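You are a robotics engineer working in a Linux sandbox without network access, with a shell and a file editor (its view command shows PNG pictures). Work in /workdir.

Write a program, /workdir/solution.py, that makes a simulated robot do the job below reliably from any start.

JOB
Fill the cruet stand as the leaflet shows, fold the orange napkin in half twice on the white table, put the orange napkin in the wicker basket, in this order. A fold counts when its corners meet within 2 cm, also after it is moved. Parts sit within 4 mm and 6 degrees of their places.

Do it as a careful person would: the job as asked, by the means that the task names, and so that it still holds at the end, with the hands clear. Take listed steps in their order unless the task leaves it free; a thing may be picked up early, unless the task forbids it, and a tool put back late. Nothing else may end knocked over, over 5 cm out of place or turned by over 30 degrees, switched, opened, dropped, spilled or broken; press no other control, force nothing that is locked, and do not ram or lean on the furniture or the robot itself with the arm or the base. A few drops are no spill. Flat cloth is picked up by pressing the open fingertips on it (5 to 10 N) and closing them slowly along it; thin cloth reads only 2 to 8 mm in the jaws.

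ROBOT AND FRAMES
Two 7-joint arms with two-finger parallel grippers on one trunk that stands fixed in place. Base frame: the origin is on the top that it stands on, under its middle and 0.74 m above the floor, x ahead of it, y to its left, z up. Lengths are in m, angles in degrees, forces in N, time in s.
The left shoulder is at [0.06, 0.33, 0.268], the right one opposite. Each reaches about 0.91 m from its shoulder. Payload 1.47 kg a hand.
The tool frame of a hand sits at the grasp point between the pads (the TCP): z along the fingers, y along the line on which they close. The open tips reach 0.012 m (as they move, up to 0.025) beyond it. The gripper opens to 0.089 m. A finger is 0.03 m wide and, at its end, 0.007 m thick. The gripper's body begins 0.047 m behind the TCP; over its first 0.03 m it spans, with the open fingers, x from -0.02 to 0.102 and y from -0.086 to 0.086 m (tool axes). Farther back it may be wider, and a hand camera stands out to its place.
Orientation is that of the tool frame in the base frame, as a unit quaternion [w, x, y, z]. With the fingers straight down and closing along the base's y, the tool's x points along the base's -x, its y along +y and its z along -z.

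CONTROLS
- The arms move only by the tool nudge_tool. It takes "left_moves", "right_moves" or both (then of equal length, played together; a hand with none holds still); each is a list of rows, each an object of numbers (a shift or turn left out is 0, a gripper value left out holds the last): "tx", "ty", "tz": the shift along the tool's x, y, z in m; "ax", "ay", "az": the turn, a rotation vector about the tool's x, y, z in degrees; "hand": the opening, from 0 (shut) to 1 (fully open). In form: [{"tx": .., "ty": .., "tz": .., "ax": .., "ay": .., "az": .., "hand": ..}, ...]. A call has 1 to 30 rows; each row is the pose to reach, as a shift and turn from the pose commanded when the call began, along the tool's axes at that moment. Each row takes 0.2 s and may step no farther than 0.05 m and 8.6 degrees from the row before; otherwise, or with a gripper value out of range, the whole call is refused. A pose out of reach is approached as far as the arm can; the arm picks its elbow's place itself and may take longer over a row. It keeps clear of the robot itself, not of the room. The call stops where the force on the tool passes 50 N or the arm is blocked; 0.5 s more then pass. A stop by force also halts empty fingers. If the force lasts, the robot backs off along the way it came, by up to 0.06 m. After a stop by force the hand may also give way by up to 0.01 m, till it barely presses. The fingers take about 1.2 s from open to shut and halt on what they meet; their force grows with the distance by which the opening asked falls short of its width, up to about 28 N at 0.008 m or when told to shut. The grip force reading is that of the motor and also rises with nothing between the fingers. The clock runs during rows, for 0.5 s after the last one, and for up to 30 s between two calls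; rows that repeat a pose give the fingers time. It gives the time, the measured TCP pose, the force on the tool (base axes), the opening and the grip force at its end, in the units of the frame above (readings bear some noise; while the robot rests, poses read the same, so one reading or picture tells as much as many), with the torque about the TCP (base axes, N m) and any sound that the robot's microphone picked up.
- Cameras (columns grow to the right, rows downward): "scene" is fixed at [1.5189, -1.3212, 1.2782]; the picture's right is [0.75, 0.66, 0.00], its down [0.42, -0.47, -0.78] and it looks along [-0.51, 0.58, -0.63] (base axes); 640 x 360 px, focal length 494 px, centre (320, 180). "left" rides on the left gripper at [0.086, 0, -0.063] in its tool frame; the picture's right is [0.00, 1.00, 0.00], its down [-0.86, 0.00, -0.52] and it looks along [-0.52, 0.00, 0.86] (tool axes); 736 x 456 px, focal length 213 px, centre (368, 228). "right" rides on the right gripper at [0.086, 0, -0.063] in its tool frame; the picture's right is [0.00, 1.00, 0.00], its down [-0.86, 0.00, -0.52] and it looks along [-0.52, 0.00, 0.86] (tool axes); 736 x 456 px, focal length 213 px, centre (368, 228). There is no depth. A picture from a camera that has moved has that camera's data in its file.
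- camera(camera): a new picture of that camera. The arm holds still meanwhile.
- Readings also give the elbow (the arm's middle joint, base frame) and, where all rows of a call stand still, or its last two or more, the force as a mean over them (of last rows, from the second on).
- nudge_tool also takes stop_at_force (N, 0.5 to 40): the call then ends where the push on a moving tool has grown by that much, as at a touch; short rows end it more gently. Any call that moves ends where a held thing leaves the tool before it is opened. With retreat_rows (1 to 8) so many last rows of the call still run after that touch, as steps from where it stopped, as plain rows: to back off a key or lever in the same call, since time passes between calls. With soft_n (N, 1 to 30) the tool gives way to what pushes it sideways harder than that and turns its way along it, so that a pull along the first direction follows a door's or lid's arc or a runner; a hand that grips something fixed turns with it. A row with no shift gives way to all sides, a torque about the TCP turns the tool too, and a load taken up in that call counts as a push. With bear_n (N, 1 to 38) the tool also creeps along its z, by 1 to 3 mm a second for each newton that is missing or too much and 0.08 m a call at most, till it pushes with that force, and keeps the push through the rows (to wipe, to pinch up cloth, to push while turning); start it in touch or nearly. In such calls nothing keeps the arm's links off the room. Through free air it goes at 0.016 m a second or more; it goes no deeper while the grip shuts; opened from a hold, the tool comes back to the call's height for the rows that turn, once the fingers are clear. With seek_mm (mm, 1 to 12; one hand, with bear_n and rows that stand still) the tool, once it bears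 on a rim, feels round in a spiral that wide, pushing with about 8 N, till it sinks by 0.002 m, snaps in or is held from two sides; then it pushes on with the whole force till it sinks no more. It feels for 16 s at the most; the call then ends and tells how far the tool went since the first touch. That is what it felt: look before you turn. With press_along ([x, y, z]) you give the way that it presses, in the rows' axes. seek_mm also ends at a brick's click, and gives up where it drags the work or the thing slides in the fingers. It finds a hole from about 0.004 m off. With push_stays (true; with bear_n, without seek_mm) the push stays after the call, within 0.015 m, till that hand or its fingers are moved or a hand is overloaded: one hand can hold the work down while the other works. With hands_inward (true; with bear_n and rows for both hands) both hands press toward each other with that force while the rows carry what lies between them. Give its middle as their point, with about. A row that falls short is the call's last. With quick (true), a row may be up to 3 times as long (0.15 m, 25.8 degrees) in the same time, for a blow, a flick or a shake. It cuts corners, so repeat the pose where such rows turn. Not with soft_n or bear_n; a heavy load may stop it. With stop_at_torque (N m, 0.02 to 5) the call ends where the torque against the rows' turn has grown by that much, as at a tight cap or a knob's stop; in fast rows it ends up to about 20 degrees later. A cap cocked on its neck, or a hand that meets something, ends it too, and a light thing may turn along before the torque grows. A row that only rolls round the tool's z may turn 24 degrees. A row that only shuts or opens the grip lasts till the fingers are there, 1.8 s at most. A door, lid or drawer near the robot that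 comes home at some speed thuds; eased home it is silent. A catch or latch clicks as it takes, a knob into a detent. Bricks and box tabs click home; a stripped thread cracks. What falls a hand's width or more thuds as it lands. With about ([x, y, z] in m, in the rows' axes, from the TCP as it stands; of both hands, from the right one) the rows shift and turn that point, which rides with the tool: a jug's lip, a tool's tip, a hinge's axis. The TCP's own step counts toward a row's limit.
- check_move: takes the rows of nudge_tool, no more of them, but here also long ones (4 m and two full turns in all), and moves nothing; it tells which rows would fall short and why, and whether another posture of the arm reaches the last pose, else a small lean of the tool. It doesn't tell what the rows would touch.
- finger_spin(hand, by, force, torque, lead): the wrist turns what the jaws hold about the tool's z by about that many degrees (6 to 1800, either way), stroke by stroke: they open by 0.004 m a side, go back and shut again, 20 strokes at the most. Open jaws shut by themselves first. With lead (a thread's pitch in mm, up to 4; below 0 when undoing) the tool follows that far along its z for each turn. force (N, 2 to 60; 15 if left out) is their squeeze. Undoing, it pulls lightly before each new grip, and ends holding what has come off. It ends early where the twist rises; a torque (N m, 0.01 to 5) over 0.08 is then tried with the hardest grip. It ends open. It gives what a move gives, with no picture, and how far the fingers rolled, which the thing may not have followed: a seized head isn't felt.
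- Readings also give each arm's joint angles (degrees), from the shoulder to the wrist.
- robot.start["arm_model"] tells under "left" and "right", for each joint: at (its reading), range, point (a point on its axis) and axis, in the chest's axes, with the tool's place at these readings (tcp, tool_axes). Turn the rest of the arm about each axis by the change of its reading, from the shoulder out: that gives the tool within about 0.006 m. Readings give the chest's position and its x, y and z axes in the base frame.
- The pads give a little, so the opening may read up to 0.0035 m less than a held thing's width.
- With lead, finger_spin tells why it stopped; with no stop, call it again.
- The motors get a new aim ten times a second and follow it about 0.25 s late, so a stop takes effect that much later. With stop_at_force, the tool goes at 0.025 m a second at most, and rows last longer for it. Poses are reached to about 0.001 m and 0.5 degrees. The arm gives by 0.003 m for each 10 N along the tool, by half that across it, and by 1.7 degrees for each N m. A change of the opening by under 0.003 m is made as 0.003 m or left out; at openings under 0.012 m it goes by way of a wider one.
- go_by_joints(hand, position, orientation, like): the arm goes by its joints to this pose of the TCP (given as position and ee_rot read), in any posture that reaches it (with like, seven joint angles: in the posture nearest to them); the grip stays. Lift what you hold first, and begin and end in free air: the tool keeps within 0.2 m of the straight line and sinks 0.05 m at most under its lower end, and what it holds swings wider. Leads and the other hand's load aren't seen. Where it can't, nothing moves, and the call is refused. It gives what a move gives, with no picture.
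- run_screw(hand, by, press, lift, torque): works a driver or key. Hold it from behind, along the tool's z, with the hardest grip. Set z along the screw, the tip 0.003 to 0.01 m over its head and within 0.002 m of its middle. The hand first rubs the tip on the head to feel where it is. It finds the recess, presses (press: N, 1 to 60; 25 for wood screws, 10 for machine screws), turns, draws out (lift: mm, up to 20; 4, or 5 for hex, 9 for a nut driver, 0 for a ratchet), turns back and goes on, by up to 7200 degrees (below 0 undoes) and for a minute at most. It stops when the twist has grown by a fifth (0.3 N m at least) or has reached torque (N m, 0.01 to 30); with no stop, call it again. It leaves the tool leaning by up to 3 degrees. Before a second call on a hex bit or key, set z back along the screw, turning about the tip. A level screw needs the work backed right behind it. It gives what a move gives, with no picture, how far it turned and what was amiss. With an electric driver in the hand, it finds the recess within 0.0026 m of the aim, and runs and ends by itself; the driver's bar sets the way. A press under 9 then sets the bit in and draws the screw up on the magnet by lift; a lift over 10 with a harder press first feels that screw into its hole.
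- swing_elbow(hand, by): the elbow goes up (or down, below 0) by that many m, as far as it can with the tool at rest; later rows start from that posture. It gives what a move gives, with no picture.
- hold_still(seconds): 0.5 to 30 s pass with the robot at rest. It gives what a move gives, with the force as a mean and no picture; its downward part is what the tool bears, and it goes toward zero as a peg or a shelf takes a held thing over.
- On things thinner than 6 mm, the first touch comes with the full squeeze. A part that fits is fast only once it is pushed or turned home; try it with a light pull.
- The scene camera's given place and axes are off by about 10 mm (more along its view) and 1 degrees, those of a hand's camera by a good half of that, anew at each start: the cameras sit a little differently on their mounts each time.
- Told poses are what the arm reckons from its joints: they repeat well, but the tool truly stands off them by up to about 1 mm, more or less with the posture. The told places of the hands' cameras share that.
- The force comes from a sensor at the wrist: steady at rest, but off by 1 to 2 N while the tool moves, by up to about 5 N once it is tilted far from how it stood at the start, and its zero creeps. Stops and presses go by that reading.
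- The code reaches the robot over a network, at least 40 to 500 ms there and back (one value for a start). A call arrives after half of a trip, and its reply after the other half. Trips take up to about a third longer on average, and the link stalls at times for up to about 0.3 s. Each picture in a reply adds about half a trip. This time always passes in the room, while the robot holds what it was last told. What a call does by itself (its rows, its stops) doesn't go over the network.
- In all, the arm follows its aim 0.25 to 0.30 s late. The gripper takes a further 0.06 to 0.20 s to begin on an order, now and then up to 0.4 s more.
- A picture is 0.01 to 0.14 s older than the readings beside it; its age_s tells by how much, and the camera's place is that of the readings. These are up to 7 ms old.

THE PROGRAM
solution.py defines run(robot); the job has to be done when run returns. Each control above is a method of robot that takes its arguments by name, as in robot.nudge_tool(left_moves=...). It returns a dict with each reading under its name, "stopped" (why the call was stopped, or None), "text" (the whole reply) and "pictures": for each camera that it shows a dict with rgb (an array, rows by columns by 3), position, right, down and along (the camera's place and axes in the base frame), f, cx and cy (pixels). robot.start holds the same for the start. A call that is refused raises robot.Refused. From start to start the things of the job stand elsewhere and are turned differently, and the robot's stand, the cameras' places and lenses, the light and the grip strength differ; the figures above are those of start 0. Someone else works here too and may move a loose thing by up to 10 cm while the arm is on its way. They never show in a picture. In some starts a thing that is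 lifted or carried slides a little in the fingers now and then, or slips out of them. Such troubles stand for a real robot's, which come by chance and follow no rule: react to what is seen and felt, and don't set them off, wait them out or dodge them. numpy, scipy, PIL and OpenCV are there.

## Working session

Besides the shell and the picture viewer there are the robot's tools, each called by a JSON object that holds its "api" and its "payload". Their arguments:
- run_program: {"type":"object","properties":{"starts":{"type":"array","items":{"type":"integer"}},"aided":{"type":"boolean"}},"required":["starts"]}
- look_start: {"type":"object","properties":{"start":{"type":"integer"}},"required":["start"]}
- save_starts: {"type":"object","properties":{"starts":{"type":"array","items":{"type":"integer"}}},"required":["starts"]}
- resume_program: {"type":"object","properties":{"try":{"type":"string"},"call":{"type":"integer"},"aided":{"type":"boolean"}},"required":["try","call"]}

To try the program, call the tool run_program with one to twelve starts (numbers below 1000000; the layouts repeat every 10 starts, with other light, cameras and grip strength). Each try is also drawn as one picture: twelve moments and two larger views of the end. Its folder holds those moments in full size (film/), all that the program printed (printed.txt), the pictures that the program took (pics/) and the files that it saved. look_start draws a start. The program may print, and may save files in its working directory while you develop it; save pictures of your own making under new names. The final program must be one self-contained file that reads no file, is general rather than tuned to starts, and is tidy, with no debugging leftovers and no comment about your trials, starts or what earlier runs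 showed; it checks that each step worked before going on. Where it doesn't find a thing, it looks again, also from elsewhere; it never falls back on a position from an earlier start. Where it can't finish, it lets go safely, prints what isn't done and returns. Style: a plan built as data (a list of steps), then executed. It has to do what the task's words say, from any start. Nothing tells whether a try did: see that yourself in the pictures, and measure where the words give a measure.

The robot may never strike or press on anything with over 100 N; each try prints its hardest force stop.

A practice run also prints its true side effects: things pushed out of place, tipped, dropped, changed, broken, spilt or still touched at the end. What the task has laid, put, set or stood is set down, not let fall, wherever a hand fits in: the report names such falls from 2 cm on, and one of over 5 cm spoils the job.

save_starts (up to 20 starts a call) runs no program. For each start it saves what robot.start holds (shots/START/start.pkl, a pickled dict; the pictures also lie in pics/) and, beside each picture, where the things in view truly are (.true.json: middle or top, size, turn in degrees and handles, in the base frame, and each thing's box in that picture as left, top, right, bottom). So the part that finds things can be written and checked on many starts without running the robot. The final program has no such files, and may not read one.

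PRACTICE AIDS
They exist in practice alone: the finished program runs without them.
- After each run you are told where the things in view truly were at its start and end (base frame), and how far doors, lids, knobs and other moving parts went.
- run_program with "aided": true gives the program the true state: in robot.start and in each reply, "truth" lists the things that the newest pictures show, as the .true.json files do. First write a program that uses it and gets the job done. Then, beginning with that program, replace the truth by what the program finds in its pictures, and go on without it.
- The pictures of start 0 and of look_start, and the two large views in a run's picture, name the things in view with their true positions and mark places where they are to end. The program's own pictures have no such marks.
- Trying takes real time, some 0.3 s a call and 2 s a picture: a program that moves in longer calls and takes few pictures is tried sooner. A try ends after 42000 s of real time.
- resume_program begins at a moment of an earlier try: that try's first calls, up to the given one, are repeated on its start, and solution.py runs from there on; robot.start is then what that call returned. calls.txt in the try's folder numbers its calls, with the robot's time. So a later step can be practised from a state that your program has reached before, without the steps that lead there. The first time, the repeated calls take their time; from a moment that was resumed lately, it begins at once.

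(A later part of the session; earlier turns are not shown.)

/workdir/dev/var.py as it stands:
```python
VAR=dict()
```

```bash
cd /workdir && cat dev/hooks2.py; cat dev/keys.py; cat dev/e25.py; cat dev/v.sh; sed -n 150,200p dev/e23.py
```

```text
# ---- development hooks (never part of the final program)
import pickle, sys, time, json, traceback
LOG=open('log.txt','w',buffering=1)
def log(*a): print(*a,file=LOG)
TRUTH={}; NPIC=[0]; NCALL=[0]; IX=[]; OUT=[]
_SKIP={'_logged','call','follow','move','look','release','<module>','run','wrapped','look_from','<genexpr>','<listcomp>','_run','grip'}
def TAG():
    f=sys._getframe(1); n=[]
    while f and f.f_code.co_name!='run':
        if f.f_code.co_name not in _SKIP: n.append(f.f_code.co_name+(':'+f.f_locals['cruet'].name.split()[0] if f.f_code.co_name=='put_in_stand' else ''))
        f=f.f_back
    return '/'.join(n[::-1])
_call=Arms.call
def _logged(self,control,**a):
    r=_call(self,control,**a); NCALL[0]+=1
    for t in r.get('truth') or []: TRUTH[t['name']]=t
    if control=='camera':
        p=dict(r['pictures'][a['camera']]); n=f"v{NPIC[0]:03d}"; NPIC[0]+=1
        p['png']=cv2.imencode('.png',p.pop('rgb'))[1]
        pickle.dump({'pic':p,'cam':a['camera'],'tag':TAG(),'truth':r.get('truth'),'mount':EYES[0].mounts[a['camera']].copy() if EYES else None,'st':{k:v for k,v in self.state.items() if k.startswith(('left_','right_','time'))}},open(n+'.pkl','wb'))
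        log(NCALL[0],'pic',n,a['camera'],TAG())
    else:
        hs=[h for h in HANDS if h+'_moves' in a or a.get('hand')==h]
        log(NCALL[0],f"{self.state['time_s']:.1f}",TAG(),control[:5] if control[0]!='n' else '',{k:v for k,v in a.items() if 'moves' not in k} or '',*[f"{h[0].upper()}{len(a.get(h+'_moves',[]))} {self.state[h+'_position']} F{self.state[h+'_wrist_force']} M{self.state[h+'_torque']} o{self.state[h+'_opening']} g{self.state[h+'_finger_force']} J{self.state[h+'_joint angles']}" for h in hs],r['stopped'] or '',{k:v for k,v in r.items() if 'sound' in k} or '')
    return r
Arms.call=_logged
EYES=[]
def after(cls,name):
    def deco(fn):
        old=getattr(cls,name)
        def wrapped(self,*a,**k):
            try: r=old(self,*a,**k)
            except Trouble as e: log('## TROUBLE',name,e); fn(self,e,*a,**k); raise
            fn(self,r,*a,**k); return r
        setattr(cls,name,wrapped)
    return deco
_f=lambda v: '(%d,%d,%d)'%tuple(np.round(1000*v)) if len(v)>2 and abs(v[2])>0.006 else '(%d,%d)'%tuple(np.round(1000*np.asarray(v[:2])))
def say(*a): log('##',*a); OUT.append(' '.join(map(str,a)))
def tr(name): return next((t for n,t in TRUTH.items() if name in n),None)
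@after(Eyes,'__init__')
def _(s,r,*a): EYES.append(s)
@after(Eyes,'calibrate')
def _(s,r):
    t=tr('cruet stand'); log('## mounts',{k:(v*1000).round(1).tolist() for k,v in s.mounts.items()},s.stand,t and _f(s.stand[:2]-t['centre'][:2]))
@after(Cruets,'_pick')
def _(s,r,c):
    t=tr(c.name)
    if r is None or isinstance(r,Trouble): say(c.name[:5],'pick:',r)
    elif t: log('## pick',c.name,_f(r.foot[:2]-t['centre'][:2]),round(r.foot[2],3),'lean',side_and_lean(r.grasp.R)[1].round())
@after(Cruets,'_seat')
def _(s,r,c,hold):
    n=NCALL[0]-SEAT[0]
    if n>3: say(c.name[:5],'rim x%d'%((n-3)//5),'' if r is True else r)
SEAT=[0]
@after(Cruets,'_bring_to_stand')
def _(s,r,c,*a):
    SEAT[0]=NCALL[0]; t=tr('cruet stand')
    if r is not True and r is not np.True_: say(c.name[:5],'carry:',r)
    elif t: log('## stand',_f(s.eyes.stand[:2]-t['centre'][:2]),round(s.eyes.stand[2]-t['yaw']+90,1),'held',_f(np.array(tr(c.name)['centre'][:2])-ring_of(c,s.eyes.stand,0.06)[:2]),tr(c.name)['tilt'])
@after(Cruets,'_set_down')
def _(s,r,c,*a): say(c.name[:5],'setdown')
@after(Eyes,'find_stand_again')
def _(s,r,*a): say('again',r or '',s.stand.round(4))
@after(Cruets,'_leave')
def _(s,r,c):
    if r is not True: say(c.name[:5],'leave:',r)
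def own():
    t=tr('orange napkin')
    if not t: return None
    C=np.array(t['own_corners'])
    if not IX: IX.extend(int(np.argmax((C-C.mean(0))[:,:2]@np.array(d))) for d in [(-1,-1),(-1,1),(1,-1),(1,1)])
    return C[IX]
@after(Napkin,'see')
def _(s,r,*a):
    n=own()
    if n is not None and not isinstance(r,Trouble): log('## see',r.middle.round(3),round(r.turn,1),r.size.round(3),[_f(r.corner(x,y)-n[np.argmin(np.linalg.norm(n[:,:2]-r.corner(x,y),axis=1)),:2]) for x in (-1,1) for y in (-1,1)],'edge',s.eyes.table_edge,'own',n.tolist())
@after(Napkin,'_bench')
def _(s,r): log('## bench',r)
@after(Fingers,'pinch')
def _(s,r,p,at,inward): say('o',*['%.1f'%(1000*s.arms.opening(h)) for h in at(0.03)],'' if r is True else 'BAD')
@after(Napkin,'fold_once')
def _(s,r):
    n=own()
    if n is not None and hasattr(s,'cloth'): say('F1 R',_f((n[0]-n[2])@spin(s.cloth.turn)),'L',_f((n[1]-n[3])@spin(s.cloth.turn)),'|')
def tell(name):
    n=own()
    if n is not None: n=n[[2,0,1,3]]; say(name,*[_f(v-n[0]) for v in n[1:]],'MAX',int(1000*max(np.linalg.norm(a-b) for a in n for b in n)),'z',int(1000*tr('orange napkin')['top_z']),'|')
@after(Napkin,'fold_again')
def _(s,r): tell('F2')
@after(Napkin,'put_in_basket')
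def _(s,r): tell('BASKET')
_run=run
def run(robot):
    try: _run(robot)
    except Exception: print(traceback.format_exc()[-900:])
    print(*OUT)
KEYS={0: [1.5189, -1.3212, 1.2782], 1: [0.9404, -0.6714, 1.1221], 2: [1.0626, -0.7783, 1.0618], 3: [1.0503, 0.8657, 1.0641], 4: [1.0118, -0.5262, 1.098], 5: [0.9328, -0.9006, 0.9283], 6: [1.2064, 0.8439, 1.2965], 7: [1.0581, 0.5806, 1.1113], 8: [1.1185, -0.9251, 1.4035], 9: [1.0326, -0.9259, 0.9563], 10: [0.7777, -1.0269, 0.8725], 11: [1.0116, -1.1749, 1.1002], 12: [1.0293, -0.8537, 1.0238], 13: [1.0589, -0.64, 0.9019], 14: [1.2025, -1.4376, 1.182], 15: [1.0995, -0.5753, 1.1729], 16: [0.8624, -0.6647, 1.1892], 17: [0.9785, 0.6123, 1.1249], 18: [0.9003, 0.5086, 1.1704], 19: [1.238, -1.1471, 1.1384], 20: [0.8837, -0.7409, 1.2005], 22: [1.3621, -1.6031, 1.1758], 23: [0.9904, -0.8422, 0.8753], 24: [0.9486, -0.7772, 1.4174], 25: [1.0948, 0.8576, 1.4159], 28: [1.1677, -0.865, 0.888], 29: [0.9213, 0.6717, 1.0359], 32: [1.1149, -0.7694, 1.0281], 38: [1.29, -0.9271, 1.2867], 39: [1.1413, -1.3352, 0.9771]}
def which(robot):
    p=robot.start['pictures']['scene']['position']
    for k,v in KEYS.items():
        if np.abs(np.array(v)-p).max()<1e-3: return k

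CAND={'A':Pinch(.044,.008,.0013,.001,6,(-.55,.45),1.0,(.0038,.009)),
      'B':Pinch(.044,.008,.001,.001,12,(-.3,.5),1.0,(.0038,.009)),
      'C':Pinch(.044,.008,.0013,.0011,8,(-.2,.6),1.0,(.0038,.009)),
      'D':Pinch(.052,-.009,0,0,9,(-.35,.35),1.0,(.0038,.009)),
      'E':Pinch(.071,-.009,0,0,9,(-.35,.35),1.0,(.0038,.009)),
      'F':Pinch(.064,.008,.0013,.001,8,(-.55,.45),1.0,(.0038,.009)),
      'G':Pinch(.044,.008,.0013,.0005,8,(-.35,.45),1.0,(.0038,.009),-1.0)}
_sw=Fingers._sweep
def _sweep(s,p,hand,inward):
    rows=_sw(s,p,hand,inward)
    if p is not CAND['C']: return rows
    n=len(rows)-3; start=s.arms.opening(hand); keys=['tx','ty','tz','ax']
    T=np.array([[0]*4]+[[r[k] for k in keys] for r in rows[:n]]); O=np.linspace(start,0,n+1); out=[]
    for i in range(1,21):
        o=start-0.0016*i; c=start-0.0032*((i+1)//2)
        out.append({**{k:float(np.interp(-o,-O,T[:,j])) for j,k in enumerate(keys)},'hand':c/FULL_OPENING})
    return out+[r for r,o in zip(rows[:n],O[1:]) if o<start-0.035]+rows[-3:]
Fingers._sweep=_sweep
def trials(s):
    arms,F,h=s.arms,s.fingers,'left'; order=sorted(KEYS).index(K[0]); cloth=s.cloth
    for i,site in enumerate(['+y','-y','fM','fL','fR','+y','-y']):
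        name='ABCDEFG'[(order+i*3)%7]; P=CAND[name]
        if np.linalg.norm(cloth.middle-[0.43,s.eyes.table_edge-0.31])>0.025 or abs(cloth.turn)>6: cloth=s.bring(cloth,np.array([0.43,s.eyes.table_edge-0.31,0.0]))
        n0=own(); side=cloth.turn+(0 if site[1]=='y' else 90)
        inward=cloth.axes@{'+y':[0,-1],'-y':[0,1]}.get(site,[-1,0]); off=cloth.axes@{'fL':[0,.1],'fR':[0,-.1]}.get(site,[0,0])
        loc=(cloth.rim-cloth.middle-off); lat=np.abs(loc@heading(side))<0.015; hem=cloth.middle+off+inward*(loc[lat]@inward).min()
        a,b=(1,3) if site in('+y','fL','fM') else (0,2)
        say('\n',name,site,'short',*['%d'%(1000*(n0[u]-n0[v])[:2]@inward) for u,v in ([(1,3),(0,2)] if site=='fM' else [(a,b)])])
        at=F.poise(P,{h:hem},inward,side); ok=F.pinch(P,at,inward); s.eyes.look(h)
        if not ok:
            F.spread([h],-inward,0.04)
            if name=='G': P=CAND['A']
            F.pinch(P,at,inward)
        now=arms.pose(h); arms.release([{h:shifted(now,UP*0.045)}],step=0.008); s.eyes.look(h); n1=own()
        say('up %.1f'%(1000*arms.opening(h)),'gap',_f((n1[a]-n1[b])@spin(cloth.turn)))
        arms.release([{h:now}],step=0.008); F.spread([h],-inward,0.03); F.stroke([h],-inward*(P.depth-0.015)); cloth=s.see()
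    raise Trouble('end')
Napkin.fold_again=trials
Cruets.survey=lambda s:None; Cruets.put_in_stand=lambda s,c:None
K=[0]; _run2=run
def run(robot):
    global STAGGER
    K[0]=which(robot) or 0; STAGGER=(0.0,0.005)[K[0]%2]; _run2(robot)
#!/bin/sh
# v.sh experiment 'dict(...)'
cd /workdir; echo "VAR=$2" > dev/var.py; dev/build.sh dev/hooks2.py dev/var.py dev/$1.py
        d2,extra,late,aim,bear=V['f2']; got=take('f2',{h:K+W*0.085},D,0.0014,d2,extra,sd,0.008,bear,aim,1,0.005,late); side=((K+W*0.085-(n[2]+n[3])[:2]/2)@heading(sd)+0.003)*heading(sd)
        fold('f2',got,{h:(n[0]+n[1])[:2]/2+side},U,sd,V['s2'],0.025)
        n=pic('f2:done',h); tell('FOLD2',n)
        if np.linalg.norm(n[3]-n[0])>0.04: return
        # carry
        mode,depth,aim,bear,high,along=V['carry']; outl=lambda: np.array(TRUTH['orange napkin']['corners'])[:,:2]; O=outl(); c=O.mean(0); Fb=spin(B['yaw']-90)[:2,:2]; yb=B['yaw']-90
        at=lambda p,z,sd: reach(h,np.r_[p,z],sd)
        if mode=='loop':
            E=heading(yb-90); lead=-U; stage=b-E*0.265; turn=wrap(bearing(E)-bearing(lead)); turn=turn%360; a=-turn/2-10
            tag('c:slide'); slide(c,a,[(p,q+a) for p,q in route(c,0,stage,turn,0.095,ty,B)])
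            n=pic('c:slid',h); tell('SLID',n); O=outl(); c=O.mean(0); D=bearing(-E); sd=D-90
            off=heading(sd)*np.sign((n[0,:2]-c)@heading(sd))*along; hem=c+E*np.sort((O-c)@E)[2:].mean()+off
            mid=take('c',{h:hem},D,0.0005,depth,0,sd,0.0885-depth,bear,aim,0.7)[h]
            A.move(h,at(mid,0.04,sd),step=0.008); end=b+E*(0.097-depth)+off
            A.move(h,at(mid+E*0.01,high,sd),at(mid+E*0.09,high,sd),step=0.012); tell(' rim',pic('c:rim',h))
            A.move(h,at(end-E*0.06,high,sd),step=0.012); tell(' over',pic('c:over',h))
            A.move(h,at(end-E*0.02,0.045,sd),at(end,0.018,sd),step=0.01); spread([h],E,0.036)
        else:
            apex=O[np.argmax(np.linalg.norm(O-n[0,:2],axis=1))]; Hs=yb-100; E=heading(Hs); stage=b+Fb@[0.0,0.172]-E*0.1215; turn=(Hs-bearing(apex-c))%360; a=-turn/2-10
            tag('c:slide'); slide(c,a,[(p,q+a) for p,q in route(c,0,stage,turn,0.095,ty,B)])
            n=pic('c:slid',h); tell('SLID',n); O=outl(); c=O.mean(0); apex=O[np.argmax((O-c)@E)]; Hs=bearing(apex-n[0,:2]); E=heading(Hs)
            if mode=='apex':
                rel=90; op=min(0.0885,depth+0.012); mid=take('c',{h:apex},Hs+180,0.0015,depth,0,Hs+rel,op-depth,bear,aim,0.7)[h]
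            else:
                rel=180; mid=take('c',{h:apex-E*depth-heading(Hs+90)*0.04},Hs+90,0.0,0.08425,0,Hs+rel,0.00425,bear,0,0.7,fixed=0)[h]
            He=yb-135; E2=heading(He); end=b+E2*(0.132-depth); via=b+Fb@[0.04,0.07]; A.move(h,at(mid,0.04,Hs+rel),step=0.008)
            A.move(h,at(mid+E*0.01,0.075,Hs+rel),at((mid+via)/2,high,Hs+rel),at(via,high,(Hs+wrap(He-Hs)*0.6)+rel),step=0.012); tell(' rim',pic('c:rim',h))
            A.move(h,at(end-E2*0.075,high,He+rel),step=0.012); tell(' over',pic('c:over',h))
            A.move(h,at(end-E2*0.025,0.055,He+rel),at(end,0.018,He+rel),step=0.01); pic('c:down',h); sd=He+rel
            if mode=='apex': spread([h],E2,0.036)
            else: A.grip([h],0.05)
        free({h:shifted(A.pose(h),UP*0.04)},{h:at(b+[-0.03,0.03],0.18,sd)},step=0.02); n=pic('c:done',h); tell('BASKET',n)
        print(' outline',*[f((p-b)@Fb) for p in outl()])
    except Trouble as e:
        print('TROUBLE',TAG[0],e); pic('trouble','right','left')
```

```bash
cd /workdir && for r in 029 030 031; do for d in runs/${r}_start*; do echo -n "$d: "; grep -h -o "## F1.*" $d/log.txt | head -1; echo; done; done | grep F1; cat dev/e24.py | head -40; grep -n "f2" dev/e21.py | head
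```

```text
runs/029_start0: ## F1 R (-11,6) L (1,-9) |
runs/029_start12: ## F1 R (-14,1) L (6,-16) |
runs/029_start3: ## F1 R (-15,0) L (8,-13) |
runs/029_start4: ## F1 R (-4,6) L (6,-9) |
runs/029_start5: ## F1 R (-12,3) L (4,-9) |
runs/029_start6: ## F1 R (-15,0) L (10,-17) |
runs/029_start8: ## F1 R (-14,1) L (9,-15) |
runs/030_start0: ## F1 R (-5,1) L (14,-13) |
runs/030_start1: ## F1 R (-14,-1) L (8,-14) |
runs/030_start12: ## F1 R (-10,0) L (13,-14) |
runs/030_start13: ## F1 R (12,9,15) L (-30,-7) |
runs/030_start2: ## F1 R (-3,6,8) L (9,-9) |
runs/030_start3: ## F1 R (-8,1) L (8,-11) |
runs/030_start5: ## F1 R (-10,0) L (12,-12) |
runs/030_start6: ## F1 R (-6,4) L (7,-9) |
runs/030_start7: ## F1 R (-8,4) L (7,-9,10) |
runs/030_start8: ## F1 R (-10,3) L (7,-7,8) |
runs/030_start9: ## F1 R (-7,5) L (9,-7) |
runs/031_start0: ## F1 R (5,14) L (3,-2) |
runs/031_start1: ## F1 R (-13,5) L (6,-10) |
runs/031_start12: ## F1 R (-1,16) L (-5,2) |
runs/031_start13: ## F1 R (11,12,10) L (-37,-13,13) |
runs/031_start2: ## F1 R (-2,14) L (-4,1) |
runs/031_start3: ## F1 R (-6,6) L (3,-4) |
runs/031_start5: ## F1 R (-5,10) L (0,-4) |
runs/031_start6: ## F1 R (0,14) L (-4,1) |
runs/031_start7: ## F1 R (-4,10) L (3,-7) |
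runs/031_start8: ## F1 R (-2,13) L (-2,0) |
runs/031_start9: ## F1 R (-2,13) L (-4,0) |

# (d, opening, bear, height, drag) for the trial on the table and for the carry
VAR={0:((.065,.08,8,.13,.05),(.12,.0885,8,.13,.0)), 1:((.12,.0885,8,.13,.0),(.065,.08,8,.12,.06)),
     2:((.085,.0885,8,.13,.04),(.105,.0885,12,.13,.03)), 3:((.105,.0885,12,.13,.03),(.085,.0885,8,.12,.05)),
     4:((.065,.065,8,.13,.05),(.085,.0885,12,.12,.05)), 5:((.12,.07,10,.14,.03),(.065,.08,12,.10,.06)),
     6:((.085,.0885,12,.13,.04),(.12,.0885,12,.13,.03)), 7:((.05,.07,8,.13,.06),(.105,.0885,8,.13,.0)),
     8:((.075,.0885,6,.13,.05),(.085,.075,10,.12,.05)), 9:((.105,.0885,8,.13,.0),(.075,.0885,10,.10,.06)),
     12:((.12,.0885,14,.13,.03),(.05,.07,8,.10,.06)), 13:((.075,.0885,10,.10,.05),(.105,.0885,10,.12,.04))}
def ridge(s,hand,V,goal=None):
    d,op,bear,H,drag=V; arms,F=s.arms,s.fingers
    cloth=s.see(0.17); corner,apex=cloth.corner(1,-1),cloth.corner(-1,1); n=own()
    if n is not None: corner=n[:,:2].mean(0)
    E=heading(cloth.turn-45); side=bearing(E); spot=corner-E*d; across=heading(side+90)
    if hand=='right': arms.rise('left',.2); s.eyes.park('left'); arms.glide({"right": reaching("right", [0.55, -0.15, 0.28], side)})
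    P=Pinch(op/2,op/2,0.0,0.0,bear,(-.35,.35),0.7,(0,1),0.0)
    say(V); at=F.poise(P,{hand:spot},across,side)
    def lift(h):
        return {k:shifted(v,UP*0.004) for k,v in at(h).items()}
    F.pinch(P,lift,across); s.eyes.look(hand); tell('pinched')
    def to(p,z,sd=side): return reaching(hand,np.r_[p,z],sd)
    grip=tip_of(arms.pose(hand))[:2]; arms.move(hand,to(grip,.04),step=.008); arms.move(hand,to(grip,H),step=.015)
    s.eyes.look(hand); tell('up %.1f'%(1000*arms.opening(hand)))
    if goal is None: end,E2=grip,E
    else: E2=heading(goal[2]-45); end=goal[:2]+E2*(0.115-d)
    sd=bearing(E2); arms.move(hand,to(end-E2*drag,H,sd),step=.015)
    if goal is not None: s.eyes.look(hand); tell('over')
    arms.move(hand,to(end-E2*drag*.4,.05,sd),to(end,.016,sd),step=.01); s.eyes.look(hand); tell('down')
    arms.settle(hand,bear_n=4); o0=arms.opening(hand)
    rows=[{'tz':finger_reach(o0)-finger_reach(o),'hand':o/FULL_OPENING} for o in np.linspace(.016,op,14)]
    arms.call('nudge_tool',**{hand+'_moves':rows+rows[-1:]*2},bear_n=3)
    arms.rise(hand,.12)
    if goal is not None: s.eyes.look_down(hand,goal[:2],.2)
    else: s.eyes.look(hand)
    tell('BASKET' if goal is not None else 'TABLE')
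def carry(s):
    V=VAR[K[0]]; b=s.see_basket(); LEAST_ARM_RISE['left']=10
    ridge(s,'left',V[0]); ridge(s,'right' if b[1]<-0.07 else 'left',V[1],b)
Napkin.put_in_basket=carry
_put=Cruets.put_in_stand
def put_in_stand(s,cruet):
109:        A.follow([at(ends,-0.06,0.03),{h:shifted(p,np.r_[-U*(short+0.02),0]) for h,p in at(ends,0.02,0.008 if name=='f2' else 0.006).items()}],step=0.01); n=pic(name+':down',*got)
136:        d2,extra,late,aim=V['f2']; got=take('f2',{h:K+W*0.085},D,0.0014,d2,extra,sd,0.008,6+4*aim,aim,1,0.005,late); side=((K+W*0.085-(n[2]+n[3])[:2]/2)@heading(sd)+0.003)*heading(sd)
137:        fold('f2',got,{h:(n[0]+n[1])[:2]/2+side},U,sd,V['s2'],0.025)
138:        n=pic('f2:done',h); tell('FOLD2',n)
```

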